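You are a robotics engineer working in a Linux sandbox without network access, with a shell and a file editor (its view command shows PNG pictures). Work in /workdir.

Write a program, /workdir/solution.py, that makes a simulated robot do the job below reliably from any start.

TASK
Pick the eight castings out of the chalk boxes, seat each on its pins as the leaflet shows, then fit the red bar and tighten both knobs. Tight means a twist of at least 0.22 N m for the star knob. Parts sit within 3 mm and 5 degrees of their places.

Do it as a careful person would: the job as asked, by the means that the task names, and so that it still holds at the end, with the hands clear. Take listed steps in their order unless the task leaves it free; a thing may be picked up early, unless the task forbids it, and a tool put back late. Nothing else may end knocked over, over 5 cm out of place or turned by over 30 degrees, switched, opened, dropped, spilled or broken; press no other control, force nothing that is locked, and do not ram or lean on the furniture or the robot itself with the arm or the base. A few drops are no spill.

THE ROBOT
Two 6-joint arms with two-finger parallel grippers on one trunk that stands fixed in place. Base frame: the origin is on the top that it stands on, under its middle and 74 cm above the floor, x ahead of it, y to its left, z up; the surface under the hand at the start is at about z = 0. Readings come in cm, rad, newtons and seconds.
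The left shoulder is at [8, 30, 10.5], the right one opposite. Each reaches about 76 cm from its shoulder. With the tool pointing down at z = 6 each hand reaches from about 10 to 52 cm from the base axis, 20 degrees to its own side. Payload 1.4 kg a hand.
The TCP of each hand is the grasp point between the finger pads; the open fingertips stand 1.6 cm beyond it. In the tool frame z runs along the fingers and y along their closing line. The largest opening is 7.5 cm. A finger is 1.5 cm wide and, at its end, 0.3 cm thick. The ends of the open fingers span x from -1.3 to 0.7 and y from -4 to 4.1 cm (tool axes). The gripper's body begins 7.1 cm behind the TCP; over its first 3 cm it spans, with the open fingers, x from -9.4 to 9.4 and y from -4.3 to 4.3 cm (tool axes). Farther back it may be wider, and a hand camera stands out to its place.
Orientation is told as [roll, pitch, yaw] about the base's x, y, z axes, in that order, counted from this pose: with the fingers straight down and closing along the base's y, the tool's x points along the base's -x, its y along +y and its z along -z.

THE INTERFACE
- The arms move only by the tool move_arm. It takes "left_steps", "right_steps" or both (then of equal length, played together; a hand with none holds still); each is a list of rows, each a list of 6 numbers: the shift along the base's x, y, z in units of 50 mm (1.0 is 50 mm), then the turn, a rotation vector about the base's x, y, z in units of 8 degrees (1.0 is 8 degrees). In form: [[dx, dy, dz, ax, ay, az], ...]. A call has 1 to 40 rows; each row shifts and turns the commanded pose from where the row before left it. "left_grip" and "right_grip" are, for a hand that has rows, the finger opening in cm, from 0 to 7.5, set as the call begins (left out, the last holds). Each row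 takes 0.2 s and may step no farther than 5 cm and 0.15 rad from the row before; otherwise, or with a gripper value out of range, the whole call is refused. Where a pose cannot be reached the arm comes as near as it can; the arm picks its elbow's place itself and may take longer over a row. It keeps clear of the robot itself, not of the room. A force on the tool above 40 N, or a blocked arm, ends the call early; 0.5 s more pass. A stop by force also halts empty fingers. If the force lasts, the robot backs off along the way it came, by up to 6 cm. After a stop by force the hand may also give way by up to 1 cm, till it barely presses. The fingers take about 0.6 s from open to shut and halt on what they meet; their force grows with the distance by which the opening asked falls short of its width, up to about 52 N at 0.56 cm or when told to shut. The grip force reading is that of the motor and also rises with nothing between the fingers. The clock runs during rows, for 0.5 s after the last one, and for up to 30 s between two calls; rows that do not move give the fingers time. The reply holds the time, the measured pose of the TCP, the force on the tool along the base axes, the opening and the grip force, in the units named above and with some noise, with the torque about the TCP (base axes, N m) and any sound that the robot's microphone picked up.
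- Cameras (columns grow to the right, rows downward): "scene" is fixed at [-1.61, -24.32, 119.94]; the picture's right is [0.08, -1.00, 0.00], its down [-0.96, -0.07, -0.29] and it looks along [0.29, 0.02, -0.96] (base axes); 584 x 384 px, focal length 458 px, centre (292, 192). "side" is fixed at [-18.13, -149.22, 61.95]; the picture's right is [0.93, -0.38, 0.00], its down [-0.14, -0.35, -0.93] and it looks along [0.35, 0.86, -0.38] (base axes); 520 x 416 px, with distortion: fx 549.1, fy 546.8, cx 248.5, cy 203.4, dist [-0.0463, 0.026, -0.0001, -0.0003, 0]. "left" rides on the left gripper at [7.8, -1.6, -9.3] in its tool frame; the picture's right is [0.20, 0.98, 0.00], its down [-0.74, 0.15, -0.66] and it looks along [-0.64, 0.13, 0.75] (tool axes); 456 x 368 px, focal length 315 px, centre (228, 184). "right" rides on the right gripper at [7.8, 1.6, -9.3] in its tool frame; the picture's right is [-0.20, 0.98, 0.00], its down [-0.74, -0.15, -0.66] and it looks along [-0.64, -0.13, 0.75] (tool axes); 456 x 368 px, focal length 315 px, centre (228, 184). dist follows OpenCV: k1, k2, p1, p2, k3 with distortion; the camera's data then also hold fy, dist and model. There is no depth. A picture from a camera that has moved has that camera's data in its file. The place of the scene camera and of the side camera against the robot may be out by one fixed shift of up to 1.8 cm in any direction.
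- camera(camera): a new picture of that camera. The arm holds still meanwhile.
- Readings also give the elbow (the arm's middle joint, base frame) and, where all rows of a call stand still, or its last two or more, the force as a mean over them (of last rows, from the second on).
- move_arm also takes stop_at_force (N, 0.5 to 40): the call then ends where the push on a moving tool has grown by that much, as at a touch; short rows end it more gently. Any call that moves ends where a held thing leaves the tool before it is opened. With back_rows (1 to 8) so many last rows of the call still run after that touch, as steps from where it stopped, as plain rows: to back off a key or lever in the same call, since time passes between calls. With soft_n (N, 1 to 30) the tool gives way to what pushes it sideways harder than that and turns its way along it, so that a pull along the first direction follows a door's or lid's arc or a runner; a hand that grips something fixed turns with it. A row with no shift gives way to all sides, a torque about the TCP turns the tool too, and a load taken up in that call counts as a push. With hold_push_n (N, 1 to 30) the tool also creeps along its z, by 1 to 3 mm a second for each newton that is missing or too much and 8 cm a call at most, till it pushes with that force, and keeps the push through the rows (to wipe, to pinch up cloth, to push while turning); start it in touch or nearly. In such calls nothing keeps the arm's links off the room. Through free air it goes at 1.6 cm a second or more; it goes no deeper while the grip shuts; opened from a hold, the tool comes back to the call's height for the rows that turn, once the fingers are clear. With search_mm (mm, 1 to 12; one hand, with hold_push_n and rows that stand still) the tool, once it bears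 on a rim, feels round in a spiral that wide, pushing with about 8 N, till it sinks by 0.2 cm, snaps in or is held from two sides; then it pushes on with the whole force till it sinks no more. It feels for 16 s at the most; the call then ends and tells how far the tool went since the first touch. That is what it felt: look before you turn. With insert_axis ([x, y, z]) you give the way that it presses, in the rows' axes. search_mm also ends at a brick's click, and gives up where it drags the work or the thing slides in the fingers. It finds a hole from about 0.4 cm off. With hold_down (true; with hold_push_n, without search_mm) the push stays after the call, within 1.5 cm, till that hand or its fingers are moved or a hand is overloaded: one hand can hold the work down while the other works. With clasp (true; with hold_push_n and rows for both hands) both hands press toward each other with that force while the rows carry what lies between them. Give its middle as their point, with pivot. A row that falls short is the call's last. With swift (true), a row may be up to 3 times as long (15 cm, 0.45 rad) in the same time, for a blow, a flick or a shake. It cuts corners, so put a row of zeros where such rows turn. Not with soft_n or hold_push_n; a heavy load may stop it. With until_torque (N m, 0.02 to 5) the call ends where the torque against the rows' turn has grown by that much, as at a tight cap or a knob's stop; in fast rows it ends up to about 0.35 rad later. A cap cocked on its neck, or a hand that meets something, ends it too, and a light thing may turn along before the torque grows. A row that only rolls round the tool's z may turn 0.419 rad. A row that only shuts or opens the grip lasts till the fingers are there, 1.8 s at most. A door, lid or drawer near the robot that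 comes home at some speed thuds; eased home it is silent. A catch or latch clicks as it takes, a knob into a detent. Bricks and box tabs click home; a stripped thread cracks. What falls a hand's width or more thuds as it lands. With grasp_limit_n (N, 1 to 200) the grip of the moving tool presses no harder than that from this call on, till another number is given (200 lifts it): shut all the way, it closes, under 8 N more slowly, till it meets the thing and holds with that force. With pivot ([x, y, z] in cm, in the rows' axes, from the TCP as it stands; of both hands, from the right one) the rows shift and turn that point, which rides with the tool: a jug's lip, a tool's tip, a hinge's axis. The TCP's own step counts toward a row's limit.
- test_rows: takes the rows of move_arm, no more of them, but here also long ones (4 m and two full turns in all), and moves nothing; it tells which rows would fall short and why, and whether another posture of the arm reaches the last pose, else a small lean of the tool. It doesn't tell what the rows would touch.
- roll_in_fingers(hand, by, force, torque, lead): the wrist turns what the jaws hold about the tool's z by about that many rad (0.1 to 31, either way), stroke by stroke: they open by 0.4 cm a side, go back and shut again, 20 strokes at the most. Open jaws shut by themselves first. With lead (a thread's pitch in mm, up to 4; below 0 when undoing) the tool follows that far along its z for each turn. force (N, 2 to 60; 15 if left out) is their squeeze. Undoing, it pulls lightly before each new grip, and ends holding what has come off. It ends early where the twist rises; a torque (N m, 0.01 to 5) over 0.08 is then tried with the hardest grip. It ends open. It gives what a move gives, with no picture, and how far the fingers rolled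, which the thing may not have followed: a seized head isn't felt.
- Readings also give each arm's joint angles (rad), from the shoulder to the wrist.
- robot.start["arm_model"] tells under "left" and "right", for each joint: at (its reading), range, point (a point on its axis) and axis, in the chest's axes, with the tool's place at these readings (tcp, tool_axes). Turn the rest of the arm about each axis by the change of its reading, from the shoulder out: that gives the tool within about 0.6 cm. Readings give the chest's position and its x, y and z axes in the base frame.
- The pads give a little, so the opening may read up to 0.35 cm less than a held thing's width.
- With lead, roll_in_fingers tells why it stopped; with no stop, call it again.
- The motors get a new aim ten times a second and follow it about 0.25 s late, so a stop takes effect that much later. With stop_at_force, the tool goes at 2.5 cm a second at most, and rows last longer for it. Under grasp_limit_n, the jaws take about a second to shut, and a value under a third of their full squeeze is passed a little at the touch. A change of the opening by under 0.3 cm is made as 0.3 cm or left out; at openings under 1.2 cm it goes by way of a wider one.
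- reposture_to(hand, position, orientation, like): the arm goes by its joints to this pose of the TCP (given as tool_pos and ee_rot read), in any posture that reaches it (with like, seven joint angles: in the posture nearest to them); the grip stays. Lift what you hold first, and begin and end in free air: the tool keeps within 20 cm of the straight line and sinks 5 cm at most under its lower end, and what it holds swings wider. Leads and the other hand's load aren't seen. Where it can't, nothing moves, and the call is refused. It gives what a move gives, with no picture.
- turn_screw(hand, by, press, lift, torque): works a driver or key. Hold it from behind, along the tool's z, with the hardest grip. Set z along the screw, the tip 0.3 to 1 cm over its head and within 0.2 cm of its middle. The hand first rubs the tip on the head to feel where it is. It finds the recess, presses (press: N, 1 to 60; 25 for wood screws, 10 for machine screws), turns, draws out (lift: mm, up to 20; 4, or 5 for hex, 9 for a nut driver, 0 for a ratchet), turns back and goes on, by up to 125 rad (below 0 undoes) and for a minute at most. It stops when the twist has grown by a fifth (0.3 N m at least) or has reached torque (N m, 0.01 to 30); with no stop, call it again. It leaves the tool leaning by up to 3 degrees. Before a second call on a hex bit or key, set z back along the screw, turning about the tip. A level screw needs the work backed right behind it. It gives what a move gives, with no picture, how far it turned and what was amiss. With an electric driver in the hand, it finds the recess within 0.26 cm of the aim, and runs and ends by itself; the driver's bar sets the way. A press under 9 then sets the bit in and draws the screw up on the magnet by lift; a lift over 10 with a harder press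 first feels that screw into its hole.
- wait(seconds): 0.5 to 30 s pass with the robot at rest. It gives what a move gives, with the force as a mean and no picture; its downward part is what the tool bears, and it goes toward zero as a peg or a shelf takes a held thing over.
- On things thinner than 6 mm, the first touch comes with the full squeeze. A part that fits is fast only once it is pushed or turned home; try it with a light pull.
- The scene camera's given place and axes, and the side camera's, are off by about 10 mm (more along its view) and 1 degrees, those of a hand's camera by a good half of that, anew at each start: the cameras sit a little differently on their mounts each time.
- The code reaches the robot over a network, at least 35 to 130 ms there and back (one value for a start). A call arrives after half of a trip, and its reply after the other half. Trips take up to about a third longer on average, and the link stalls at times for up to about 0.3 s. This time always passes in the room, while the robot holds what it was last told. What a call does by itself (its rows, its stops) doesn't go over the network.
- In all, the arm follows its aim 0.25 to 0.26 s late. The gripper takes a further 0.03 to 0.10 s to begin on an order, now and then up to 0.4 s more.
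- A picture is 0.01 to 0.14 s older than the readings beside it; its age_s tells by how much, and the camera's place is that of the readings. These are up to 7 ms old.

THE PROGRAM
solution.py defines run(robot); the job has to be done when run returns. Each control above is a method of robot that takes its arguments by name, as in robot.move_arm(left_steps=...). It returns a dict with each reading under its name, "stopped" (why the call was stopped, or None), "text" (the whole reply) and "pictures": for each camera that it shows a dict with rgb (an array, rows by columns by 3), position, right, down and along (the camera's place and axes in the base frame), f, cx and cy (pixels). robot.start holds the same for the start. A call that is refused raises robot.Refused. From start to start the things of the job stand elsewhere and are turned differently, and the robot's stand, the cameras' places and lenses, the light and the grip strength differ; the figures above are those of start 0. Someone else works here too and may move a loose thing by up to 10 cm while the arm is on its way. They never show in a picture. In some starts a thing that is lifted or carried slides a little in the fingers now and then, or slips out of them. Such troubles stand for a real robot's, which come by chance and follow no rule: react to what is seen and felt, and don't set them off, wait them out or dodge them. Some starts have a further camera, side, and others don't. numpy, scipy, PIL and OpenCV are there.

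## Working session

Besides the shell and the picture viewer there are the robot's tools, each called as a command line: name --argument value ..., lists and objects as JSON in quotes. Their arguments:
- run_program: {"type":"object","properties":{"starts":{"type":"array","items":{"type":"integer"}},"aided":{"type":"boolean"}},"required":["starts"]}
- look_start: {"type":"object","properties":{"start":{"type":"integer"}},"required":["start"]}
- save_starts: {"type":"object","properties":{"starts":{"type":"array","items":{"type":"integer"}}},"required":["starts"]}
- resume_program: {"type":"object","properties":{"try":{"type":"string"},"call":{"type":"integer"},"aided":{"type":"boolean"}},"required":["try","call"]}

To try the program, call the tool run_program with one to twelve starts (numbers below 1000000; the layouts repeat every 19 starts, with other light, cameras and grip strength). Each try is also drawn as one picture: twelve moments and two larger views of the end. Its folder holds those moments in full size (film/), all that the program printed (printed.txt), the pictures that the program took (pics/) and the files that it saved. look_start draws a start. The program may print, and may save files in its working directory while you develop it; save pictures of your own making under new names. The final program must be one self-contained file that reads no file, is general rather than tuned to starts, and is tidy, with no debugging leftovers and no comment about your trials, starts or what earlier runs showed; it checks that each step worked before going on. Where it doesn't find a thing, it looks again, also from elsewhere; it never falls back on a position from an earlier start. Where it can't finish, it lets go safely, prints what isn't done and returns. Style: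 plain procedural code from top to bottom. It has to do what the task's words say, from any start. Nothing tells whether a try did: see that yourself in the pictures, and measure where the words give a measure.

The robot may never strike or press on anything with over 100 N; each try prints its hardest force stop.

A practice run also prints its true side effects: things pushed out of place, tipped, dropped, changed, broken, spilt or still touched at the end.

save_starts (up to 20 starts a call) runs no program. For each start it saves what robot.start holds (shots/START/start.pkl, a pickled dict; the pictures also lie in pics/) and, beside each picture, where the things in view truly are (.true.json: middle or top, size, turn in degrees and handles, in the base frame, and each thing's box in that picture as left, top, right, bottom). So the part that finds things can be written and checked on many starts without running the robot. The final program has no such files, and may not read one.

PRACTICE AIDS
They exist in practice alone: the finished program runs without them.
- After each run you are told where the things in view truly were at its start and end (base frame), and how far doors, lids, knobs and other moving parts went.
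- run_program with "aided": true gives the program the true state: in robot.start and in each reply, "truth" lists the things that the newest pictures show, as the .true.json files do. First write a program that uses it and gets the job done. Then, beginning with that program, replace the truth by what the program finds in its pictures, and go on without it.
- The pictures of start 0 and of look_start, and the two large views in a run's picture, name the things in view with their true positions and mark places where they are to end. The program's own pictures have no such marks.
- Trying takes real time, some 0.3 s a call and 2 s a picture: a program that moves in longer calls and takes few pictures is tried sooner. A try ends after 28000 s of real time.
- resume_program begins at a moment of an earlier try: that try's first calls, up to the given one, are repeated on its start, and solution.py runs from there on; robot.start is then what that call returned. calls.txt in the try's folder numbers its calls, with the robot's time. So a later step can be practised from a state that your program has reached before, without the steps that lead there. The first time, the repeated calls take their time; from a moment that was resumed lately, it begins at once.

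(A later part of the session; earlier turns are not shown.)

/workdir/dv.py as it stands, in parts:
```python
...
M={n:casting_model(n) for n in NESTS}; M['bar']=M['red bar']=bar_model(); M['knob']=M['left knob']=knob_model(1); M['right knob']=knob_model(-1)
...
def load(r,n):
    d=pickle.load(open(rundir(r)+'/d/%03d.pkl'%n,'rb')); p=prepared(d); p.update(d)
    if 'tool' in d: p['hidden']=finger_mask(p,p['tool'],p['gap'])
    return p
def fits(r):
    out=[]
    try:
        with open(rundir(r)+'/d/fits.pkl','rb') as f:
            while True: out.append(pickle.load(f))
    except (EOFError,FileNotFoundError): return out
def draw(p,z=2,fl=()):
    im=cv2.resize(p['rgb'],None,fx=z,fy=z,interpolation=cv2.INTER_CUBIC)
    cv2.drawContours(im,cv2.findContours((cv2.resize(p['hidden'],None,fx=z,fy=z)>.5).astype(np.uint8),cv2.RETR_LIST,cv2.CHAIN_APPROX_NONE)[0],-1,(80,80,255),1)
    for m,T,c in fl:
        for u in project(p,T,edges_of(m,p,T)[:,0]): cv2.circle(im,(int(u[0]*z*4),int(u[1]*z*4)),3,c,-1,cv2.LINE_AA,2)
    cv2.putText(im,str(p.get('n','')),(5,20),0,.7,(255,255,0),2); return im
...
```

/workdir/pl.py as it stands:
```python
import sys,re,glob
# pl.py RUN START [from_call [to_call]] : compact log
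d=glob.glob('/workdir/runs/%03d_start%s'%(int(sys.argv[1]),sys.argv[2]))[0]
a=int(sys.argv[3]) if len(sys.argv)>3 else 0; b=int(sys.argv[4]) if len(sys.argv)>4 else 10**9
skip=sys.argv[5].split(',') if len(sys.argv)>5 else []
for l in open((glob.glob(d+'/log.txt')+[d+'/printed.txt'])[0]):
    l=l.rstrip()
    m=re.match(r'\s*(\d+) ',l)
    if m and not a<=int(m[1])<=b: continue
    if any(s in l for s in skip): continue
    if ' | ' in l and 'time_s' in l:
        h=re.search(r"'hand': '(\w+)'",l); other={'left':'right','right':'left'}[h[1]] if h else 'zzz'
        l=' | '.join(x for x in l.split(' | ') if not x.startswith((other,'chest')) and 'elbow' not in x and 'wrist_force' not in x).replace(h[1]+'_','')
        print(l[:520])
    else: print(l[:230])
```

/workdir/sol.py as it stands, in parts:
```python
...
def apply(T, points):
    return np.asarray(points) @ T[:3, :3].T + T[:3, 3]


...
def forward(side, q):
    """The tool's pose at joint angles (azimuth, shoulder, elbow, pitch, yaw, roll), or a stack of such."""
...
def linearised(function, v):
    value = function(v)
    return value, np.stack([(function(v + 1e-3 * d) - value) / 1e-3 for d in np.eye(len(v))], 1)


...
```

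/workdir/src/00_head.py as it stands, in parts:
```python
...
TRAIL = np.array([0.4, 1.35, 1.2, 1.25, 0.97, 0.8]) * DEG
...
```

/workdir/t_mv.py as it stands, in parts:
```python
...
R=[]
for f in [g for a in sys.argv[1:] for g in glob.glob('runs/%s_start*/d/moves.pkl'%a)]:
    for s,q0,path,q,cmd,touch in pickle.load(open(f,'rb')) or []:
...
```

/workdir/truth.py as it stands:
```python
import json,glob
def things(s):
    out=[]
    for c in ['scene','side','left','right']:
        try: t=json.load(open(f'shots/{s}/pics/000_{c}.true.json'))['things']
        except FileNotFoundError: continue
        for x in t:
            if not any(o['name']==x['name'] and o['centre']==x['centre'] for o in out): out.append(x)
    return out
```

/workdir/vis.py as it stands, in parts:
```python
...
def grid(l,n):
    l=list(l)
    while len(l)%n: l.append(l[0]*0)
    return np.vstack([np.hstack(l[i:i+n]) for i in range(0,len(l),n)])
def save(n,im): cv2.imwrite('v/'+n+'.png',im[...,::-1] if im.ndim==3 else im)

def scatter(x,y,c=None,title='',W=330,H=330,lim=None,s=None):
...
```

```bash
cd /workdir && python pl.py 11 28 305 380 TEXT | cut -c1-150 | grep -vE "^ *[0-9]+ +[0-9.]+ +=>" | head -90; python -c "
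import truth
for t in truth.things(9):
    if 'jig' in t['name'] or 'bar' in t['name']: print(t)"
```

```text
 305  584.8   look #85 <39.82 27.99 16.97 yaw -3.4 tilt 9.8>
 305  584.8   recognise   red bar [49.5 27.5  1.5] 17
 305  584.8     match bar 1.00 seen 0.97 d [-1.43 -0.02 -0.97] [ 0.29  0.94 -0.46]
 305  584.8 plan red bar <50.40 27.21 -0.34 yaw -91.0 tilt 0.0> {side=left grip=14 spot=None turn=0.00} lean 8 cost 0.0
 305  584.8 pick  left red bar 14
 306  589.6   drive l 15 err [ 0.13 -0.06  0.11] dq [-0.08  0.29 -0.75  0.41  0.04  0.18] F [-5.9, 0.1, -1.9] Mz -0.01 gap 7.49
 307  589.6   look #86 <50.60 26.52 6.29 yaw 89.1 tilt 8.0>
 307  589.6   match bar 1.00 seen 0.67 d [0.01 0.33 0.21] [-0.1   0.06 -0.01]
 308  591.6   drive l 3 err [ 0.25 -0.05  0.59] dq [-0.05 -0.31 -0.81  0.4  -0.    0.28] F [5.4, 0.2, 1.2] Mz 0.0 gap 7.49
 309  593.0   drive l 1 err [ 0.09  0.03 -0.15] dq [-0.02  0.17  0.06 -0.24  0.15  0.42] F [-0.9, -0.2, 1.7] Mz -0.03 gap 7.49
 310  593.0   look #87 <50.65 26.87 4.15 yaw 89.7 tilt 8.2>
 310  593.0   match bar 1.00 seen 0.67 d [ 0.01  0.27 -0.04] [-0.2  -0.1  -0.23]
 311  594.1   fingers 3.2 gap 3.17 force 0.1
 312  595.6   drive l 2 err [ 0.12 -0.2   0.27] dq [-0.25  0.07 -0.73  0.53 -0.03  0.22] F [4.3, 0.0, 1.3] Mz 0.02 gap 3.17
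 313  597.0   drive l 1 err [ 0.09 -0.02  0.08] dq [-0.02  0.17 -0.46  0.26 -0.03 -0.  ] F [4.5, -0.5, 1.0] Mz 0.0 gap 3.17
 314  598.0   fingers 0.0 gap 1.39 force 60.4
 315  600.2   drive l 5 err [-0.17  0.12 -1.44] dq [ 0.2   2.13 -0.33  0.37 -0.12  0.08] F [-5.4, 0.4, -6.0] Mz -0.04 gap 1.39
 315  600.2 seat  left 0.00
 316  608.8   drive l 37 err [-0.34 -0.08 -0.95] dq [-0.12  0.79  1.39 -0.9  -0.36  0.11] F [3.6, -0.5, -3.4] Mz 0.03 gap 1.39
 316  608.8   line_up  left <0.00 0.00 5.30 yaw 90.0 tilt 0.0> 1
 317  608.8     look #88 <31.34 25.49 8.89 yaw -90.3 tilt 8.2>
 317  608.8     match bar 1.00 seen 0.21 d [-0.06  0.47 -0.39] [0.2  0.02 0.01]
 317  608.8     hold True [-0.01 -0.47  0.39] [ 0.02 -0.03 -0.01] TRUE [31.5, 25.1, 7.3] y90 t1
 317  608.8     jig n 504 0.94 [-0.85  0.26 -0.21] [-0.05 -0.03  0.01]
 318  610.3     drive l 1 err [ 0.02 -0.2  -0.27] dq [-0.43  0.51  0.13 -0.29  0.02 -0.16] F [0.0, -0.2, -5.8] Mz 0.01 gap 1.39
 319  611.7     drive l 1 err [ 0.    0.01 -0.1 ] dq [-0.03  0.13  0.11 -0.07  0.07 -0.35] F [1.8, -0.6, -5.2] Mz 0.02 gap 1.39
 320  613.0     drive l 1 err [-0.04  0.03 -0.09] dq [0.01 0.19 0.04 0.03 0.04 0.1 ] F [1.9, -0.5, -5.3] Mz -0.05 gap 1.39
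 321  613.0     look #89 <31.64 25.59 9.07 yaw -90.1 tilt 8.0>
 321  613.0     match bar 1.00 seen 0.21 d [-0.01 -0.08 -0.02] [ 0.23 -0.    0.  ]
 321  613.0     hold True [-0.01  0.08  0.02] [-0.  0.  0.] TRUE [31.8, 25.0, 7.5] y90 t0
 321  613.0     jig n 508 0.94 [-0.49  0.33  0.28] [-0.04  0.25  0.02]
 321  613.0   view_bar_end  left
 322  614.2     fingers 7.5 gap 7.46 force 0.1
 323  620.2     drive r 20 err [-0.3  -0.08  0.19] dq [ 0.16 -0.5   0.32  0.2   0.34 -0.02] F [-2.7, -3.3, -2.6] Mz 0.05 gap 7.46
 323  620.2   check_bar_end  left right
 324  620.2     look #90 <31.67 25.59 9.14 yaw -90.1 tilt 8.0>
 324  620.2     match bar 1.00 seen 0.21 d [-0.02  0.11 -0.09] [0.35 0.   0.  ]
 324  620.2     hold True [-0.01 -0.11  0.1 ] [ 0.01 -0.   -0.  ] TRUE [31.9, 25.0, 7.6] y90 t0
 324  620.2     jig n 514 0.96 [-0.46  0.3   0.23] [-0.03  0.21  0.01]
 325  620.2     look #91 <28.19 5.88 13.83 yaw 60.2 tilt 20.0>
 325  620.2     jig n 412 0.84 [0.05 0.34 0.88] [-0.15  0.14  0.15]
 325  620.2     match bar 1.00 seen 0.26 d [0.15 0.04 0.34] [0.01 0.1  0.  ]
 325  620.2   line_up  left <0.00 0.00 5.00 yaw 90.0 tilt 0.0> 4
 326  620.2     look #92 <31.69 25.60 9.15 yaw -90.1 tilt 8.0>
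 326  620.2     match bar 1.00 seen 0.21 d [-0.03  0.17 -0.05] [ 0.51 -0.    0.  ]
 326  620.2     hold True [-0.02 -0.17  0.05] [ 0.01 -0.   -0.  ] TRUE [31.9, 25.0, 7.6] y90 t0
 326  620.2     jig n 521 0.96 [-0.44  0.27  0.22] [-0.01  0.19  0.01]
 327  622.1     drive l 1 err [-0.34 -0.03 -0.3 ] dq [-0.13 -0.17  0.85 -0.18 -0.19 -0.1 ] F [-0.4, -1.1, -2.1] Mz -0.02 gap 1.39
 328  623.5     drive l 1 err [-0.25 -0.   -0.32] dq [-0.06  0.41  0.34  0.16 -0.12 -0.01] F [-3.4, -0.1, -6.4] Mz -0.04 gap 1.39
 329  624.8     drive l 1 err [ 0.05  0.   -0.15] dq [ 0.17  0.34 -0.01 -0.13 -0.22 -0.12] F [0.2, -0.9, -5.7] Mz -0.05 gap 1.39
 330  624.8     look #93 <31.79 25.72 8.75 yaw -89.7 tilt 7.9>
 330  624.8     match bar 1.00 seen 0.21 d [-0.   -0.03  0.03] [ 0.49 -0.    0.  ]
 330  624.8     hold True [-0.01  0.03 -0.03] [-0.  0.  0.] TRUE [31.9, 25.2, 7.1] y90 t0
 330  624.8     jig n 517 0.95 [-0.47  0.04  0.25] [0.11 0.16 0.03]
 331  626.4     drive l 1 err [-0.03 -0.2  -0.15] dq [-0.27  0.27  0.05 -0.11 -0.24  0.04] F [0.9, 0.3, -6.1] Mz -0.03 gap 1.39
 332  627.8     drive l 1 err [-0.13  0.03 -0.11] dq [ 0.05  0.25  0.02  0.27 -0.1   0.06] F [-0.4, -1.0, -6.8] Mz 0.0 gap 1.39
 333  629.1     drive l 1 err [-0.02  0.02 -0.08] dq [ 0.15  0.32 -0.15  0.19 -0.16 -0.01] F [-0.6, -0.5, -6.3] Mz -0.02 gap 1.39
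 334  629.1     look #94 <31.81 25.77 8.85 yaw -89.6 tilt 7.8>
 334  629.1     match bar 1.00 seen 0.21 d [-0.   -0.02 -0.03] [ 0.48 -0.    0.  ]
 334  629.1     hold True [-0.    0.02  0.03] [-0. -0. -0.] TRUE [31.9, 25.2, 7.2] y91 t0
 334  629.1     jig n 517 0.95 [-0.48  0.08  0.23] [0.08 0.17 0.05]
 335  630.6     drive l 1 err [ 0.02 -0.16 -0.18] dq [-0.25  0.44 -0.03 -0.13 -0.1   0.08] F [-3.2, 1.4, -5.8] Mz -0.03 gap 1.39
 336  632.0     drive l 1 err [ 0.01  0.05 -0.09] dq [ 0.12  0.34 -0.13  0.1   0.01  0.11] F [0.8, -0.6, -6.4] Mz -0.06 gap 1.39
 337  633.4     drive l 1 err [-0.05 -0.08 -0.19] dq [-0.13  0.26  0.16 -0.18 -0.1   0.25] F [4.3, -0.7, -2.8] Mz 0.0 gap 1.39
 338  633.4     look #95 <31.79 25.65 8.74 yaw -89.7 tilt 7.8>
 338  633.4     match bar 1.00 seen 0.21 d [-0.01  0.03  0.02] [0.49 0.   0.  ]
 338  633.4     hold True [-0.01 -0.03 -0.01] [ 0. -0. -0.] TRUE [31.9, 25.2, 7.1] y91 t0
 338  633.4     jig n 500 0.94 [-0.39  0.11 -0.1 ] [0.04 0.05 0.02]
 339  634.9     drive l 1 err [ 0.05 -0.   -0.12] dq [ 0.14  0.38 -0.11 -0.06 -0.16  0.21] F [0.1, 0.2, -6.6] Mz 0.0 gap 1.39
 340  636.3     drive l 1 err [-0.02 -0.02 -0.1 ] dq [ 0.02  0.02  0.19 -0.23 -0.1   0.25] F [3.1, 0.8, -3.0] Mz -0.01 gap 1.39
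 341  637.7     drive l 1 err [-0.07 -0.01 -0.06] dq [ 0.04  0.    0.12 -0.03 -0.13  0.22] F [0.7, 1.0, -6.4] Mz -0.01 gap 1.39
 342  637.7     look #96 <31.71 25.61 8.85 yaw -89.8 tilt 7.8>
 342  637.7     match bar 1.00 seen 0.21 d [-0.01 -0.02 -0.01] [ 0.51 -0.    0.  ]
 342  637.7     hold True [-0.01  0.02  0.01] [-0.  0. -0.] TRUE [31.9, 25.2, 7.2] y91 t0
 342  637.7     jig n 517 0.96 [-0.35  0.26 -0.17] [-0.01  0.04  0.04]
 342  637.7   lower  left <31.77 25.29 5.96 yaw 89.3 tilt 0.3> 2.40
 343  639.6     drive l 3 err [-0.18  0.07  0.39] dq [ 0.05 -0.23 -0.67  1.24 -0.01  0.17] F [0.6, 0.9, 5.1] Mz 0.01 gap 1.39
 344  641.6     drive l 4 err [-0.17  0.07  1.09] dq [-0.01 -0.49 -2.    2.85  0.1   0.24] F [0.8, 1.1, 11.6] Mz -0.06 gap 1.39
 345  643.1   drive l 2 err [-0.03  0.02  0.07] dq [-0.01 -0.02 -0.12  0.18  0.07  0.29] F [-0.6, -0.1, -5.8] Mz -0.02 gap 1.39
 345  643.1   check_bar_end  left right
 346  643.1     look #97 <31.70 25.63 9.01 yaw -89.9 tilt 7.6>
 346  643.1     match bar 1.00 seen 0.21 d [-0.02  0.07 -0.04] [0.53 0.   0.  ]
 346  643.1     hold True [-0.01 -0.07  0.05] [ 0. -0. -0.] TRUE [31.9, 25.2, 7.4] y91 t0
 346  643.1     jig n 503 0.93 [-0.34  0.27 -0.19] [-0.03  0.03  0.03]
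 347  643.1     look #98 <28.27 6.12 13.91 yaw 60.0 tilt 20.4>
 347  643.1     jig n 413 0.84 [-0.04  0.29  0.67] [-0.04  0.07  0.11]
 347  643.1     match bar 1.00 seen 0.25 d [0.15 0.03 0.06] [-0.04  0.08 -0.  ]
 347  643.1   line_up  left <0.00 0.00 5.00 yaw 90.0 tilt 0.0> 4
 348  643.1     look #99 <31.72 25.66 9.01 yaw -89.8 tilt 7.6>
 348  643.1     match bar 1.00 seen 0.21 d [-0.01 -0.06  0.02] [ 0.53 -0.    0.  ]
{'name': 'keeper bar', 'centre': [50.4, 27.2, 1.2], 'size': [34.4, 4.4, 2.4], 'yaw': -90.0, 'tilt': 0, 'foot_top_z': [0.0, 2.4], 'box': [225, 97, 340, 117]}
```

```bash
cd /workdir && for s in 19 20 22 27 28 29 30; do echo "== $s"; python pl.py 11 $s 0 10000 TEXT | sed -n '/CHECKPOINT install red bar/,/CHECKPOINT install left knob/p' | awk '/hold/{h=$0} / lower /{sub(/.*TRUE/,"",h); printf "%s %s | ", $1,h} /^ *[0-9]+ +[0-9.]+ +TRUE/{print; }' | cut -c1-600; done; python - <<'E'
from dv import *
F=fits('11_28'); ims=[]
for n in (96,98):
    p=load('11_28',n); f=[x for x in F if x[0]==n]
    ims.append(draw(p,2,[(M[x[1]],p['pose']@x[3],c) for x,c in zip(f,[(0,255,0),(0,255,255)])]))
save('a',grid(ims,2))
E
```

```text
== 19
329  [32.0, -25.1, 7.3] y90 t2 | 349  [31.8, -25.2, 7.2] y90 t2 |  356  650.3   TRUE [32.0, -25.1, 5.0] y90 t0
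== 20
305  [32.0, -24.9, 7.3] y-90 t1 |  312  576.7   TRUE [31.9, -25.1, 5.0] y-90 t0
== 22
340  [32.0, 10.1, 7.2] y-89 t0 |  347  671.3   TRUE [32.0, 10.0, 5.0] y-90 t0
== 27
333  [32.0, -15.2, 7.2] y90 t1 |  340  677.1   TRUE [32.0, -15.0, 5.0] y90 t0
== 28
342  [31.9, 25.2, 7.2] y91 t0 | 354  [31.9, 25.2, 7.2] y90 t0 | 374  [32.1, 25.3, 7.3] y91 t0 | 391  [31.8, 25.1, 7.2] y90 t0 | 404  [32.0, 25.4, 7.3] y90 t0 | 425  [31.8, 24.9, 7.2] y90 t0 | 470  [31.9, 25.2, 7.3] y90 t0 | 491  [32.0, 25.2, 7.1] y91 t1 | 509  [32.1, 25.1, 7.4] y91 t0 |  516  852.0   TRUE [32.0, 25.0, 5.0] y90 t0
== 29
376  [32.0, -25.1, 7.0] y90 t1 |  383  783.8   TRUE [32.0, -25.1, 5.0] y90 t0
== 30
425  [27.1, 15.3, 7.2] y-90 t2 | 443  [27.0, 15.2, 7.1] y-90 t2 | 465  [27.1, 15.5, 6.9] y-90 t1 | 474  [26.8, 15.2, 7.2] y-90 t2 | 486  [27.1, 15.4, 7.2] y-90 t2 | 504  [27.1, 15.1, 7.2] y-90 t2 |  511  993.1   TRUE [27.0, 15.1, 5.0] y-90 t0
```

View /workdir/v/a.png

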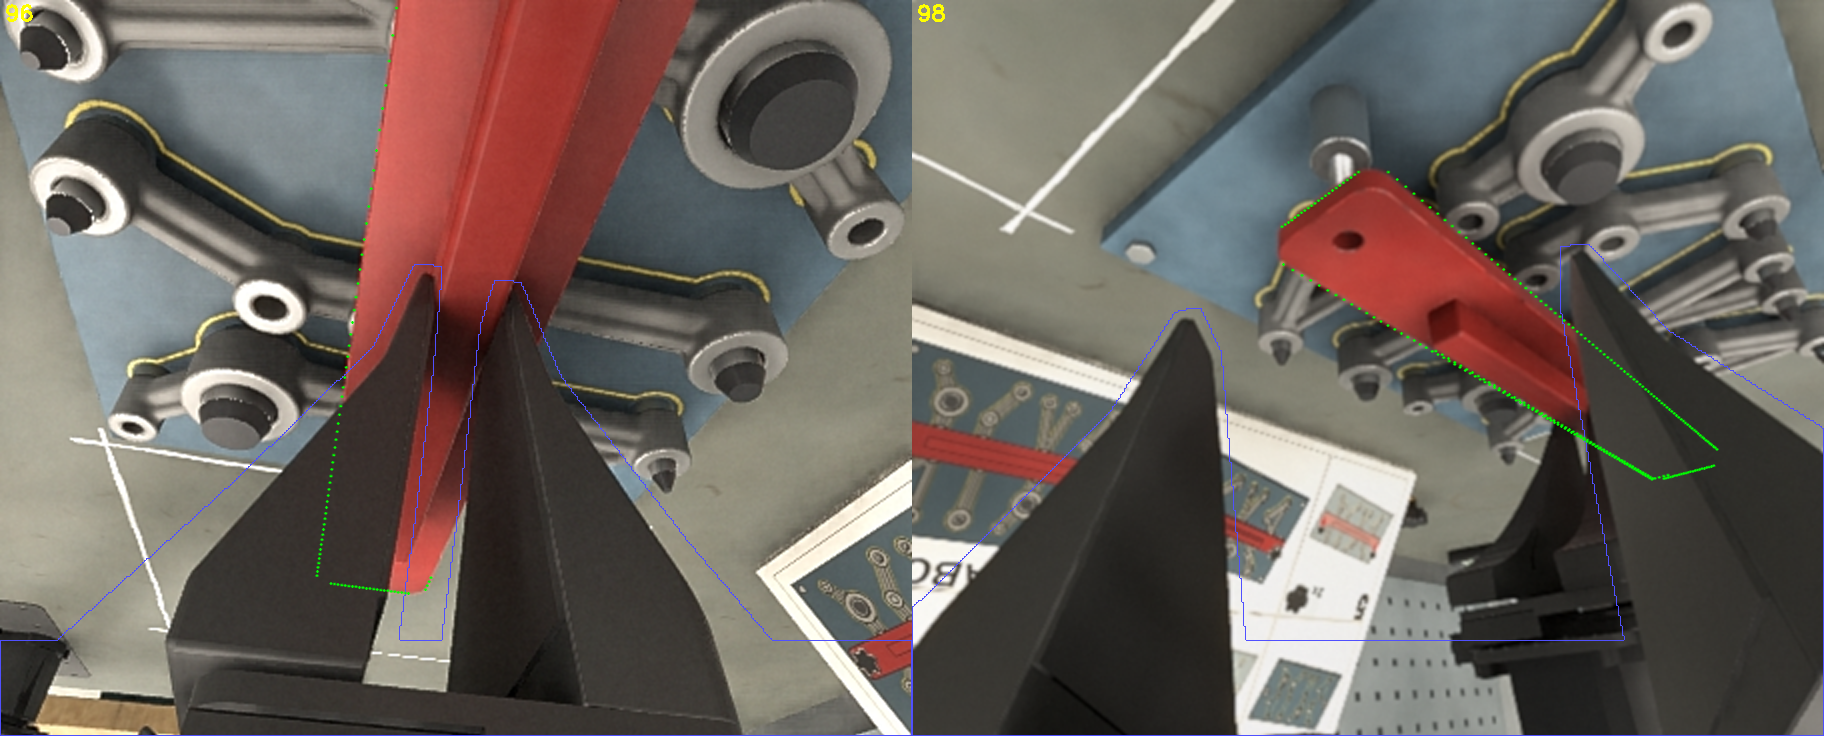

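```bash
cd /workdir && for s in 20 26 27 28 30; do python pl.py 11 $s 0 10000 TEXT,jig\ n | grep -B6 "note_setback" | grep -v "^--" | cut -c1-140 | head -16; echo; done; grep -h -A0 "start_thread" runs/011_*/log.txt | wc -l; for s in 19 20 22 30; do python pl.py 11 $s 0 10000 TEXT,jig\ n | awk '/hold/{h=$0} / start_thread /{sub(/.*TRUE/,"",h); printf "%s %s | ", $1,h} /^ *[0-9]+ +[0-9.]+ +TRUE.*6\.0/{print}' | cut -c1-400; done
```

```text
  95  209.8 pick  right drop link 4
  96  212.6   drive r 5 err [ 0.08 -0.24  0.14] dq [-0.11 -0.25  0.06  0.44 -0.24  0.23] F [1.0, 5.0, 1.0] Mz -0.02 gap 7.48
  97  212.6   look #30 <19.52 2.60 6.28 yaw 105.6 tilt 7.7>
  97  212.6   match drop link 0.18 seen 1.00 d [ 0.    0.   -5.27] [1.08 0.28 0.02]
  98  214.3   drive r 2 err [-0.1  -0.01  0.24] dq [ 0.17 -0.59  0.24 -0.11 -0.1  -0.13] F [0.1, 0.6, -1.8] Mz -0.03 gap 7.48
  98  214.3 => False
  98  214.3 note_setback  drop link {side=right grip=4 spot=None turn=0.00}

  47  130.1 pick  left far steering arm 4
  48  133.2   drive l 5 err [ 0.17 -0.13 -0.1 ] dq [ 0.17  0.49 -0.5   0.08  0.13  0.16] F [2.4, -5.0, 1.4] Mz 0.02 gap 7.5
  49  133.2   look #18 <15.82 -7.33 6.14 yaw -77.4 tilt 8.0>
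  49  133.2   match far steering arm 0.40 seen 0.67 d [ 0.12 -0.25  0.04] [-1.8  -1.65  1.18]
  50  134.8   drive l 2 err [-0.17  0.02  0.04] dq [-0.23  0.01 -0.09  0.24  0.    0.09] F [0.1, 0.7, -1.3] Mz 0.01 gap 7.5
  50  134.8 => False
  50  134.8 note_setback  far steering arm {side=left grip=4 spot=None turn=0.00}

 187  396.3   drive r 1 err [-0.17  0.08 -0.52] dq [ 0.02  0.47  0.08  0.19 -0.15 -0.44] F [-7.4, 4.1, -1.1] Mz 0.07 gap 7.5
 188  397.8   drive r 1 err [-0.04  0.07 -0.27] dq [ 0.05  0.33 -0.11  0.1  -0.06 -0.27] F [0.6, 0.7, -1.5] Mz -0.05 gap 7.5
 189  397.8   look #54 <58.99 -49.63 3.39 yaw 30.9 tilt 37.8>
 189  397.8   match wishbone 0.61 seen 1.00 d [-0.35  0.05 -2.53] [ 0.29 -0.09  0.19]
 190  399.7   drive r 2 err [ 0.03 -0.19 -0.12] dq [-0.1   0.7  -1.11  0.55 -0.21  0.07] F [0.9, -0.2, -1.1] Mz -0.04 gap 7.5
 190  399.7 => False
 190  399.7 note_setback  wishbone {side=right grip=8 spot=<16.00 -51.00 0.00 yaw 15.0 tilt 0.0> turn=0.00}

  27   93.3   drive r 14 err [ 0.02 -0.07 -0.09] dq [-0.18 -0.08  0.31 -0.43 -0.12 -1.37] F [0.3, -0.1, -2.5] Mz -0.01 gap 7.49
  28  100.5   drive l 22 err [-0.24 -0.24 -0.22] dq [-0.38  0.26  0.03 -0.31  0.12  0.06] F [-3.5, 6.6, -1.1] Mz 0.05 gap 7.49
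  29  100.5   look #11 <31.01 -17.05 5.77 yaw -68.0 tilt 24.0>
  29  100.5   match far steering arm 0.53 seen 1.00 d [ 0.04 -0.29  2.81] [ 0.2  -0.68  0.64]
  30  102.2   drive l 2 err [ 0.4  -0.14 -0.07] dq [ 0.32  0.9  -1.44  0.36 -0.08 -0.14] F [1.6, -2.8, -0.7] Mz 0.05 gap 7.49
  30  102.2 => False
  30  102.2 note_setback  far steering arm {side=left grip=26 spot=None turn=0.00}
  34  118.1   drive r 14 err [-0.03  0.05 -0.  ] dq [ 0.05 -0.22  0.24 -0.11 -0.26 -0.68] F [1.4, 1.1, -1.7] Mz -0.04 gap 7.49
  35  125.7   drive l 22 err [-0.43  0.12 -0.24] dq [-0.21 -0.26  0.8   0.01 -0.4   0.12] F [-3.7, 6.5, -1.0] Mz -0.06 gap 7.49
  36  125.7   look #13 <31.22 -18.27 5.69 yaw -53.8 tilt 31.5>
  36  125.7   match far steering arm 0.38 seen 1.00 d [-0.27  0.19  5.67] [ 0.46 -0.22  0.32]
  37  127.4   drive l 2 err [ 0.21 -0.07  0.15] dq [ 0.18  0.3  -0.81  0.35 -0.11 -0.21] F [4.1, -5.6, 0.6] Mz -0.04 gap 7.49
  37  127.4 => False
  37  127.4 note_setback  far steering arm {side=left grip=7 spot=None turn=0.00}
 425  721.2   lower  left <31.95 25.34 5.95 yaw 89.6 tilt 0.1> 2.40
 426  723.2     drive l 3 err [-0.36  0.03  0.44] dq [-0.18 -0.22 -0.76  1.75  0.08  0.17] F [-0.4, -1.4, 6.0] Mz -0.05 gap 1.39

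 169  406.1 => True
 170  406.1 scene #54
 170  406.1 plan far caliper bracket <9.98 -14.75 0.06 yaw 150.2 tilt 0.0> {side=left grip=14 spot=<19.00 42.00 0.00 yaw 135.0 tilt 0.0> tur
 170  406.1 pick  left far caliper bracket 14
 171  410.7   drive l 18 err [-3.3  11.68 11.24] dq [ -0.02 -34.34  25.33   2.93  -5.98  -1.14] F [0.9, 3.1, -2.2] Mz -0.02 gap 7.5
 171  410.7 => False
 171  410.7 note_setback  far caliper bracket {side=left grip=14 spot=<19.00 42.00 0.00 yaw 135.0 tilt 0.0> turn=0.00}
 175  418.7 => True
 176  418.7 scene #56
 176  418.7 plan far caliper bracket <10.00 -14.70 0.09 yaw 149.9 tilt 0.0> {side=left grip=14 spot=<19.00 42.00 0.00 yaw 135.0 tilt 0.0> tu
 176  418.7 pick  left far caliper bracket 14
 177  427.5   drive l 32 err [-0.31  0.55  0.91] dq [-0.11 -2.4   2.06 -0.24 -0.5   0.03] F [-0.5, 5.8, -1.4] Mz -0.08 gap 7.5
 177  427.5 => False
 177  427.5 note_setback  far caliper bracket {side=left grip=14 spot=<19.00 42.00 0.00 yaw 135.0 tilt 0.0> turn=0.00}
 184  440.3   match far caliper bracket 1.00 seen 1.00 d [ 0.12 -0.46  0.11] [ 0.04 -0.01  0.06]
 185  441.7   drive l 3 err [-0.16 -0.01  1.25] dq [-0.19 -0.39 -2.23  2.6  -0.04  0.05] F [1.1, -5.1, 0.4] Mz -0.06 gap 7.5

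13
397  [32.1, -9.1, 7.5] y-15 t0 [63.4, -58.9, 1.4] y2 t0 |  469  957.4   TRUE [32.0, -9.2, 6.0] y-45 t0 [63.4, -58.9, 1.4] y2 t0
347  [32.1, -9.1, 7.5] y150 t2 [46.4, -68.8, 1.4] y44 t0 |  416  861.6   TRUE [32.0, -9.2, 6.0] y121 t0 [46.4, -68.8, 1.4] y44 t0
480  [32.0, -9.2, 6.0] y121 t0 [32.3, -41.0, 7.4] y-150 t1 |  549 1199.6   TRUE [32.0, -9.2, 6.0] y121 t0 [32.0, -40.8, 6.0] y179 t0
374  [32.1, 25.7, 7.5] y45 t0 [47.1, -7.4, 1.4] y49 t0 |  453  970.1   TRUE [32.0, 25.8, 6.0] y9 t0 [47.1, -7.4, 1.4] y49 t0
523  [32.0, 25.8, 6.0] y9 t0 [32.1, -5.7, 7.3] y165 t1 |  593 1361.1   TRUE [32.0, 25.8, 6.0] y9 t0 [32.0, -5.8, 6.0] y136 t0
545  [27.1, 30.9, 7.5] y119 t1 [53.9, -16.4, 1.4] y-138 t0 |  613 1284.3   TRUE [27.0, 30.8, 6.0] y91 t0 [53.9, -16.4, 1.4] y-138 t0
651  [27.0, 30.8, 6.0] y91 t0 [27.1, -0.7, 7.4] y-15 t1 |  720 1586.6   TRUE [27.0, 30.8, 6.0] y91 t0 [27.0, -0.8, 6.0] y-45 t0
```

```bash
cd /workdir && cat t_plan.py t7.py truth.py ed.py vis.py | head -150; python - <<'E'
import truth,numpy as np
for s in range(19):
    T=truth.things(s)
    if s==0: print([ (t['name'],t.get('centre'),t.get('size')) for t in T])
E
```

```text
import sol
from sol import *
import pickle,time,truth,sys
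from t_app import TN
from vis import save,grid
np.set_printoptions(precision=2,suppress=True,linewidth=170)
sol.note_bare_table=lambda *a:None; sol.scene_picture=lambda job:None
M={n:casting_model(n) for n in NESTS}; M['red bar']=bar_model(); M['left knob']=knob_model(1); M['right knob']=knob_model(-1)
JY={0:(32,-25),1:(31,-26),2:(31,-25),3:(32,9),4:(32,-5),5:(27,20),6:(27,-9),7:(32,5),8:(31,-15),9:(32,25),10:(32.3,-25),11:(27,14),12:(32,25),13:(32,19),14:(32,-25),15:(32,-5),16:(27,21),17:(27,29),18:(32,-16)}
RELIEF=jig_relief()
def setup(s):
    T=truth.things(s); job=dict(models=M,belief=np.zeros(29),places={},leaflet=None); job['jig seen']=True; job['jig relief']=RELIEF
    p=prepared(pickle.load(open(f'shots/{s}/start.pkl','rb'))['pictures']['scene'])
    job['belief'][:4]=*JY[s],0,1.2
    job['leaflet']=np.array([[JY[s][0]+24,JY[s][1]-21],[JY[s][0]+24,JY[s][1]+21]],float)
    l=spot_leaflet(p,jig_of(job['belief']))
    if l is not None and norm(l[0]-l[1])>36: job['leaflet']=l
    job['bare']=np.zeros(MAP[1],bool); job['bare'][140:380,200:640]=True
    for n in NESTS:
        x=[t for t in T if t['name']==TN[n]]
        if not x: continue
        b=M[n]['bosses']; mid=((b[:,:2]+b[:,2:3]).max(0)+(b[:,:2]-b[:,2:3]).min(0))/2
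        job['places'][n]=flat(*x[0]['centre'][:2],(x[0]['yaw']+90)*DEG)@shift(*-mid)
    x=[t for t in T if 'bar' in t['name']][0]; job['places']['red bar']=flat(*x['centre'][:2],x['yaw']*DEG)
    for n,x in zip(('right knob','left knob'),sorted([t for t in T if 'knob' in t['name']],key=lambda t:t['centre'][1])): job['places'][n]=flat(*x['centre'][:2],x['yaw']*DEG)
    return job
for s in ([int(a) for a in sys.argv[1:]] or range(19)) if __name__=='__main__' else []:
    job=setup(s); out=[]; t=time.time()
    for n in M:
        if n not in job['places']: out.append('?'); continue
        o=''
        for k in range(4):
            p=plan_move(job,n)
            if p is None: o+='FAIL(%s %s)'%(n,job['places'][n][:2,3]); break
            g=p['grip']; o+=p['side'][0].upper()+'%d/%.1f'%(M[n]['leans'][g]/DEG,abs(M[n]['costs'][g]-(abs(M[n]['leans'][g]-6*DEG)/.35)**2))
            room=[leeway(job,p['side'],(U@M[n]['grips'][g])[None])[0] for U in (job['places'][n],p['spot'] if p['spot'] is not None else jig_of(job['belief'])@M[n]['nest']@turn(z=p['turn']))]
            if min(room)<0.01: o+='!%.3f,%.3f'%tuple(room)
            if p['spot'] is None: break
            job['places'][n]=p['spot']; o+='>'
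        out.append(o); job['places'][n]=jig_of(job['belief'])@M[n]['nest']
    print(s,round(time.time()-t),' '.join(out),flush=True)
from sol import *
import pickle,glob
np.set_printoptions(precision=2,suppress=True,linewidth=200)
def getjob(path):
    import sol
    saved=pickle.load(open(path,'rb')); sol.new_arm=lambda start,side: saved['arms'][side]
    class R: start=None
    job=new_job(R); job.update(saved); draw_maps(job); return job
if __name__=='__main__':
    job=getjob('runs/007_start7/d/job_28.pkl'); name='far steering arm'; m=job['models'][name]
    draw_maps(job,name); print(job['places'][name])
    for s in SIDES:
        t=table_costs(job,s,m,job['places'][name]); f=nest_costs(job,s,m)[0]
        print(s,np.isfinite(t).sum(),np.isfinite(f).sum(),np.flatnonzero(np.isfinite(f)),np.flatnonzero(np.isfinite(t)))
    print(len(free_spots(job,m)))
    from vis import save
    save('a',(np.dstack([job['bare']*200,job['wide map'].clip(0,5)*50,job['bare']*200]))[::-1,::-1].astype(np.uint8))
import json,glob
def things(s):
    out=[]
    for c in ['scene','side','left','right']:
        try: t=json.load(open(f'shots/{s}/pics/000_{c}.true.json'))['things']
        except FileNotFoundError: continue
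        for x in t:
            if not any(o['name']==x['name'] and o['centre']==x['centre'] for o in out): out.append(x)
    return out
def sub(p,*pairs):
    p='/workdir/src/'+p; s=open(p).read()
    for a,b in zip(pairs[::2],pairs[1::2]):
        assert a in s,(p,a); s=s.replace(a,b)
    open(p,'w').write(s)
def func(p,name,new):
    import re
    p='/workdir/src/'+p; s=open(p).read()
    m=re.search(r'^def %s\(.*?(?=^def |^# -----|\Z)'%name,s,re.S|re.M); assert m,(p,name)
    tail=s[m.end():]
    s=s[:m.start()]+(new.strip('\n')+('\n\n\n' if tail else '\n') if new else '')+tail
    open(p,'w').write(s)
import numpy as np,cv2,pickle
from kin import *
np.set_printoptions(precision=3,suppress=True,linewidth=170)
def proj(T,p,P):
    c=(P-T[:3,3])@T[:3,:3]
    return np.stack([p['cx']+p['f']*c[...,0]/c[...,2],p['cy']+p['f']*c[...,1]/c[...,2]],-1)
def topview(p,T,x0,x1,y0,y1,z,res,img=None):
    xs=np.arange(x1,x0,-res); ys=np.arange(y1,y0,-res)
    X,Y=np.meshgrid(xs,ys,indexing='ij')
    uv=proj(T,p,np.stack([X,Y,0*X+z],-1)).astype(np.float32)-0.5
    return cv2.remap(p['rgb'] if img is None else img,uv[...,0],uv[...,1],cv2.INTER_CUBIC)
def grid(l,n):
    l=list(l)
    while len(l)%n: l.append(l[0]*0)
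    return np.vstack([np.hstack(l[i:i+n]) for i in range(0,len(l),n)])
def save(n,im): cv2.imwrite('v/'+n+'.png',im[...,::-1] if im.ndim==3 else im)

def scatter(x,y,c=None,title='',W=330,H=330,lim=None,s=None):
    import numpy as np,cv2
    im=np.full((H,W,3),255,np.uint8); x=np.asarray(x,float);y=np.asarray(y,float)
    x0,x1,y0,y1=lim or (x.min(),x.max()+1e-6,y.min(),y.max()+1e-6)
    P=lambda a,b:(int(35+(a-x0)/(x1-x0)*(W-45)),int(H-20-(b-y0)/(y1-y0)*(H-40)))
    for lo,hi,ax in((x0,x1,0),(y0,y1,1)):
        st=min([m*10.**e for e in range(-4,4) for m in(1,2,5) if m*10.**e>(hi-lo)/8])
        for t in np.arange(np.ceil(lo/st)*st,hi,st):
            a,b=(P(t,y0),P(t,y1)) if ax==0 else (P(x0,t),P(x1,t))
            cv2.line(im,a,b,(215,215,215) if abs(t)>1e-9 else (120,120,120)); cv2.putText(im,'%g'%round(t,4),(a[0]-10,H-5) if ax==0 else (0,a[1]+4),0,.33,(0,0,0))
    col=[(220,0,0),(0,150,0),(0,0,230),(220,140,0),(160,0,160),(0,170,170),(90,90,90),(255,100,180)]
    for i in range(len(x)): cv2.circle(im,P(x[i],y[i]),2 if s is None else int(s[i]),col[0 if c is None else int(c[i])%8],-1,cv2.LINE_AA)
    cv2.putText(im,title,(40,14),0,.45,(0,0,0)); return im
[('left-hand steering arm', [35.5, -70.9, 1.0], [4.9, 10.5, 2.0]), ('right-hand hub carrier', [8.8, -13.2, 1.0], [5.4, 10.4, 2.0]), ('drop link', [29.6, 23.8, 1.0], [3.0, 10.6, 2.0]), ('right-hand caliper bracket', [13.3, -53.4, 1.0], [5.0, 10.6, 2.0]), ('left-hand caliper bracket', [32.9, 2.0, 1.0], [5.0, 10.6, 2.0]), ('wishbone', [45.4, -49.8, 1.0], [5.6, 9.9, 2.0]), ('right-hand steering arm', [11.7, 15.3, 1.0], [4.9, 10.5, 2.0]), ('left-hand hub carrier', [50.8, -72.1, 1.0], [5.4, 10.4, 2.0]), ('keeper bar', [50.5, -19.4, 1.2], [34.4, 4.4, 2.4]), ('star knob', [50.0, 12.3, 1.4], [3.8, 3.5, 2.7]), ('star knob', [63.4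, -58.9, 1.4], [3.8, 3.5, 2.7]), ('calculator', [66.5, 31.0, 1.0], [10.0, 14.5, 2.0])]
```

```bash
cd /workdir && python pl.py 11 30 170 200 jig\ n,match | cut -c1-260 | head -50; python - <<'E'
from dv import *
ims=[]
for r,n in (('11_20',30),('11_26',18),('11_27',54),('11_28',11),('11_28',13),('11_28',12)):
    F=fits(r); p=load(r,n); f=[x for x in F if x[0]==n][:1]
    ims.append(draw(p,1.1,[(M[x[1]],p['pose']@x[k],c) for x in f for k,c in ((2,(255,0,0)),(3,(0,255,0)))]))
save('a',grid(ims,3))
E
```

```text
 170  406.1 scene #54
 170  406.1 plan far caliper bracket <9.98 -14.75 0.06 yaw 150.2 tilt 0.0> {side=left grip=14 spot=<19.00 42.00 0.00 yaw 135.0 tilt 0.0> turn=0.00} lean 8 cost 0.0
 170  406.1 pick  left far caliper bracket 14
 171  410.7   TEXT left hand out of reach, approached as far as the arm can: row 12 (row 12: the arm would meet the robot's body; short by 0.6 cm and 0.017 rad)
 171  410.7   drive l 18 err [-3.3  11.68 11.24] dq [ -0.02 -34.34  25.33   2.93  -5.98  -1.14] F [0.9, 3.1, -2.2] Mz -0.02 gap 7.5
 171  410.7 => False
 171  410.7 note_setback  far caliper bracket {side=left grip=14 spot=<19.00 42.00 0.00 yaw 135.0 tilt 0.0> turn=0.00}
 171  410.7 find  far caliper bracket
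 171  410.7   plan far caliper bracket <9.98 -14.75 0.06 yaw 150.2 tilt 0.0> {side=left grip=23 spot=None turn=0.00} lean 0 cost 2.1
 172  416.9   drive l 24 err [ 0.31 -0.68  0.32] dq [ 0.7   4.64 -8.94  5.6  -1.03  0.71] F [0.6, 7.6, -3.0] Mz 0.02 gap 7.5
 173  417.8   reposture_to
 175  418.7   look #55 <11.83 -14.96 7.96 yaw 160.5 tilt 4.4>
 175  418.7   recognise   far caliper bracket [  9.98 -14.75   1.56] 12
 175  418.7   => True
 175  418.7 => True
 176  418.7 scene #56
 176  418.7 plan far caliper bracket <10.00 -14.70 0.09 yaw 149.9 tilt 0.0> {side=left grip=14 spot=<19.00 42.00 0.00 yaw 135.0 tilt 0.0> turn=0.00} lean 8 cost 0.0
 176  418.7 pick  left far caliper bracket 14
 177  427.5   TEXT left hand out of reach, approached as far as the arm can: row 32 (row 32: the arm would meet the robot's body; short by 0.5 cm and 0.0 rad)
 177  427.5   drive l 32 err [-0.31  0.55  0.91] dq [-0.11 -2.4   2.06 -0.24 -0.5   0.03] F [-0.5, 5.8, -1.4] Mz -0.08 gap 7.5
 177  427.5 => False
 177  427.5 note_setback  far caliper bracket {side=left grip=14 spot=<19.00 42.00 0.00 yaw 135.0 tilt 0.0> turn=0.00}
 177  427.5 find  far caliper bracket
 177  427.5   plan far caliper bracket <10.00 -14.70 0.09 yaw 149.9 tilt 0.0> {side=left grip=23 spot=None turn=0.00} lean 0 cost 2.1
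 178  434.5   drive l 26 err [ 0.82 -0.93 -0.01] dq [ 1.43  4.47 -7.89  4.13 -1.28 -0.25] F [-0.1, 5.4, -2.1] Mz 0.03 gap 7.5
 179  435.4   reposture_to
 181  436.3   look #57 <11.57 -15.01 8.10 yaw 159.4 tilt 3.8>
 181  436.3   recognise   far caliper bracket [ 10.   -14.7    1.59] 12
 181  436.3   => True
 181  436.3 => True
 182  436.3 scene #58
 182  436.3 plan far caliper bracket <10.04 -14.69 0.08 yaw 149.9 tilt 0.0> {side=left grip=23 spot=<19.00 42.00 0.00 yaw -15.0 tilt 0.0> turn=0.00} lean 0 cost 2.1
 182  436.3 pick  left far caliper bracket 23
 183  440.3   drive l 5 err [-0.16 -0.05 -0.22] dq [-0.22  0.37 -0.1  -0.09  0.02  0.31] F [0.1, -6.0, 1.6] Mz -0.04 gap 7.5
 184  440.3   look #59 <11.03 -14.62 5.94 yaw 159.9 tilt 0.2>
 185  441.7   TEXT left hand out of reach, approached as far as the arm can: row 3 (row 3: the arm would meet the robot's body; short by 0.5 cm and 0.0 rad)
 185  441.7   drive l 3 err [-0.16 -0.01  1.25] dq [-0.19 -0.39 -2.23  2.6  -0.04  0.05] F [1.1, -5.1, 0.4] Mz -0.06 gap 7.5
 186  442.6   TEXT left hand out of reach, approached as far as the arm can: row 1 (row 1: the arm would meet the robot's body; short by 0.9 cm and 0.017 rad)
 186  442.6   drive l 2 err [-0.17 -0.05  1.26] dq [-0.24 -0.39 -2.23  2.5   0.04  0.09] F [0.0, -6.2, 0.5] Mz -0.08 gap 7.5
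 187  443.4   TEXT left hand out of reach, approached as far as the arm can: row 1 (row 1: the arm would meet the robot's body; short by 0.9 cm and 0.017 rad)
 187  443.4   drive l 2 err [-0.18 -0.04  1.26] dq [-0.25 -0.42 -2.19  2.49  0.05  0.1 ] F [0.6, -4.1, -0.3] Mz -0.01 gap 7.5
 188  445.0   drive l 2 err [ 0.05 -0.14  0.87] dq [ 0.07 -2.04  1.53 -1.64  0.   -0.03] F [0.5, 1.2, -2.2] Mz -0.05 gap 7.5
 188  445.0 => False
 188  445.0 note_setback  far caliper bracket {side=left grip=23 spot=<19.00 42.00 0.00 yaw -15.0 tilt 0.0> turn=0.00}
 188  445.0 find  far caliper bracket
 188  445.0   plan far caliper bracket <10.02 -14.68 0.11 yaw 150.1 tilt 0.0> {side=left grip=64 spot=None turn=0.00} lean 8 cost 3.0
 189  447.6   drive l 6 err [-0.03  0.04  1.29] dq [-0.58 -2.26  1.21 -0.89  1.44  0.39] F [-0.4, 5.7, -2.4] Mz -0.07 gap 7.5
 190  448.5   reposture_to
 192  449.3   look #60 <12.56 -14.52 10.13 yaw 178.5 tilt 1.2>
 192  449.3   recognise   far caliper bracket [ 10.02 -14.68   1.61] 12
```

View /workdir/v/a.png

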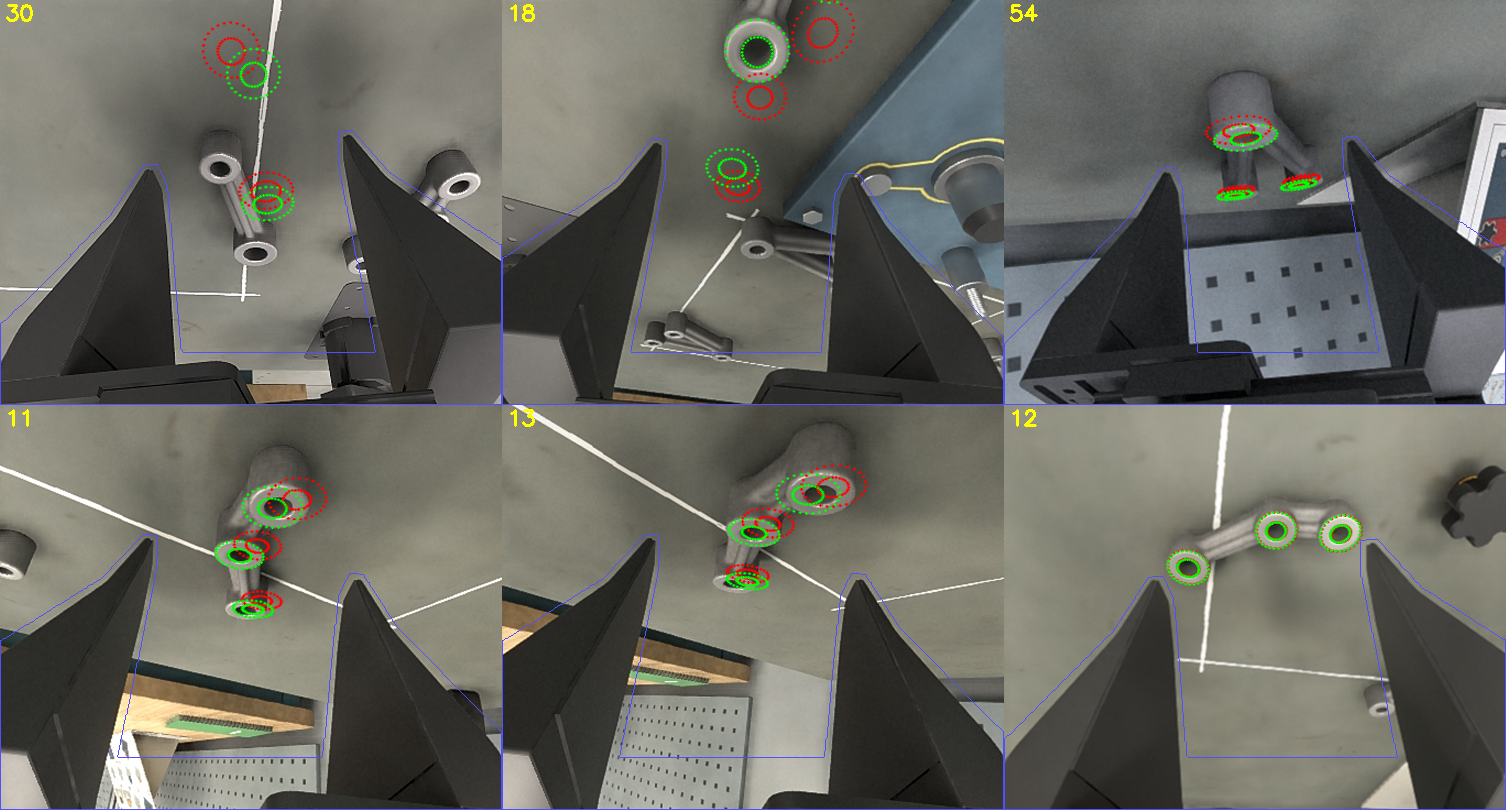

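```bash
cd /workdir && cat > t_load.py <<'E'
from sol import *
import pickle,glob,re,sys
np.set_printoptions(precision=2,suppress=True,linewidth=200)
rows={}
for d in sorted(glob.glob('runs/%s_*'%sys.argv[1])):
    mv=pickle.load(open(d+'/d/moves.pkl','rb')); k=0; held=None; cand=None; stop=False
    for l in open(d+'/log.txt'):
        w=l.split()
        if len(w)<3: continue
        if w[2]=='pick': cand=(w[3],' '.join(w[4:-1]))
        if w[2]=='fingers': held=cand if w[3]=='0.0' and float(w[5])>.5 else (None if w[3]!='7.5' else held); cand=cand if w[3]!='0.0' else None
        if w[2] in('STOPPED','TEXT'): stop=True
        if w[2]=='start_thread': held=None
        if w[2]=='drive':
            s,q0,path,q,cmd,touch=mv[k]; k+=1
            if not touch and not stop:
                name=held[1] if held and held[0]==s else 'none'
                name=re.sub('far |near |left |right ','',name)
                z=linearised(lambda q:apply(forward(s,q),(0,0,1.0))[2:],q)[1][0]
                way=np.sign(q-q0)*(abs(q-q0)>.01)
                if len(path)>1: way*=np.sign(path[-1]-path[-2])==way
                rows.setdefault(name,[]).append((cmd-q,way,z,q))
            stop=False
for name,r in rows.items():
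    e,way,z,q=map(np.array,zip(*r)); out=[]
    for j in range(6):
        m=way[:,j]!=0; lead=way[m,j]*(0.3+.6*(np.sin(q[m,1])+np.sin(q[m,1]+q[m,2])) if j==1 else 1)
        A=np.c_[lead,z[m,j]/10]; c=np.linalg.lstsq(A,np.degrees(e[m,j]),rcond=None)[0]; out.append('%.2f %5.2f (%.2f n%d)'%(c[0],c[1] if j else 0,np.std(np.degrees(e[m,j])-A@c),m.sum()))
    print('%-16s'%name,' | '.join(out))
E
python t_load.py 011
```

```text
none             0.40  0.00 (0.29 n887) | 1.33  0.07 (0.45 n1179) | 1.06  0.03 (0.73 n1262) | 1.13  0.03 (0.51 n1225) | 0.78 -0.10 (0.44 n651) | 0.76 -1.09 (0.41 n707)
steering arm     0.41  0.00 (0.31 n61) | 1.40  0.14 (0.35 n84) | 1.06  0.09 (0.55 n107) | 1.10  0.20 (0.44 n97) | 0.90  0.24 (0.24 n28) | 0.75 -3.53 (0.41 n69)
hub carrier      0.38  0.00 (0.19 n31) | 1.35  0.16 (0.26 n52) | 1.07  0.06 (0.43 n56) | 1.13  0.58 (0.29 n53) | 0.88  0.75 (0.17 n15) | 0.75 -2.30 (0.28 n36)
drop link        0.40  0.00 (0.34 n32) | 1.36  0.12 (0.40 n44) | 1.26  0.18 (0.63 n53) | 1.13  0.34 (0.43 n48) | 0.86  0.21 (0.16 n19) | 0.69 -5.66 (0.47 n31)
caliper bracket  0.40  0.00 (0.23 n42) | 1.40  0.17 (0.26 n66) | 1.05  0.08 (0.42 n77) | 1.05  0.45 (0.36 n81) | 0.94  0.30 (0.17 n27) | 0.74 -9.25 (0.30 n50)
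wishbone         0.49  0.00 (0.20 n25) | 1.33  0.18 (0.36 n43) | 1.01  0.04 (0.36 n44) | 1.11  0.50 (0.36 n45) | 1.07  0.63 (0.22 n15) | 0.76 -1.94 (0.27 n27)
red bar          0.20  0.00 (0.34 n15) | 1.37  0.51 (0.31 n49) | 0.99  0.23 (0.46 n65) | 1.08  7.06 (0.57 n52) | 1.52  4.64 (0.89 n20) | 0.68 12.48 (0.45 n21)
knob             0.46  0.00 (0.23 n15) | 1.34  0.16 (0.41 n28) | 0.81 -0.08 (0.80 n33) | 0.93 -1.14 (0.63 n33) | 1.10  0.16 (0.40 n7) | 0.87  9.69 (0.26 n20)
```

```bash
cd /workdir && cat >> t_load.py <<'E'
from vis import scatter,save,grid
e,way,z,q=map(np.array,zip(*rows['red bar']))
ims=[]
for j in range(1,6):
    lead=way[:,j]*TRAIL[j]*(0.3+.6*(np.sin(q[:,1])+np.sin(q[:,1]+q[:,2])) if j==1 else 1)
    ims.append(scatter(z[:,j],np.degrees(e[:,j]-lead),way[:,j]+1,'joint %d'%j,W=300,H=300))
save('a',grid(ims,5))
E
python t_load.py 011 >/dev/null
```

```text
(no output)
```

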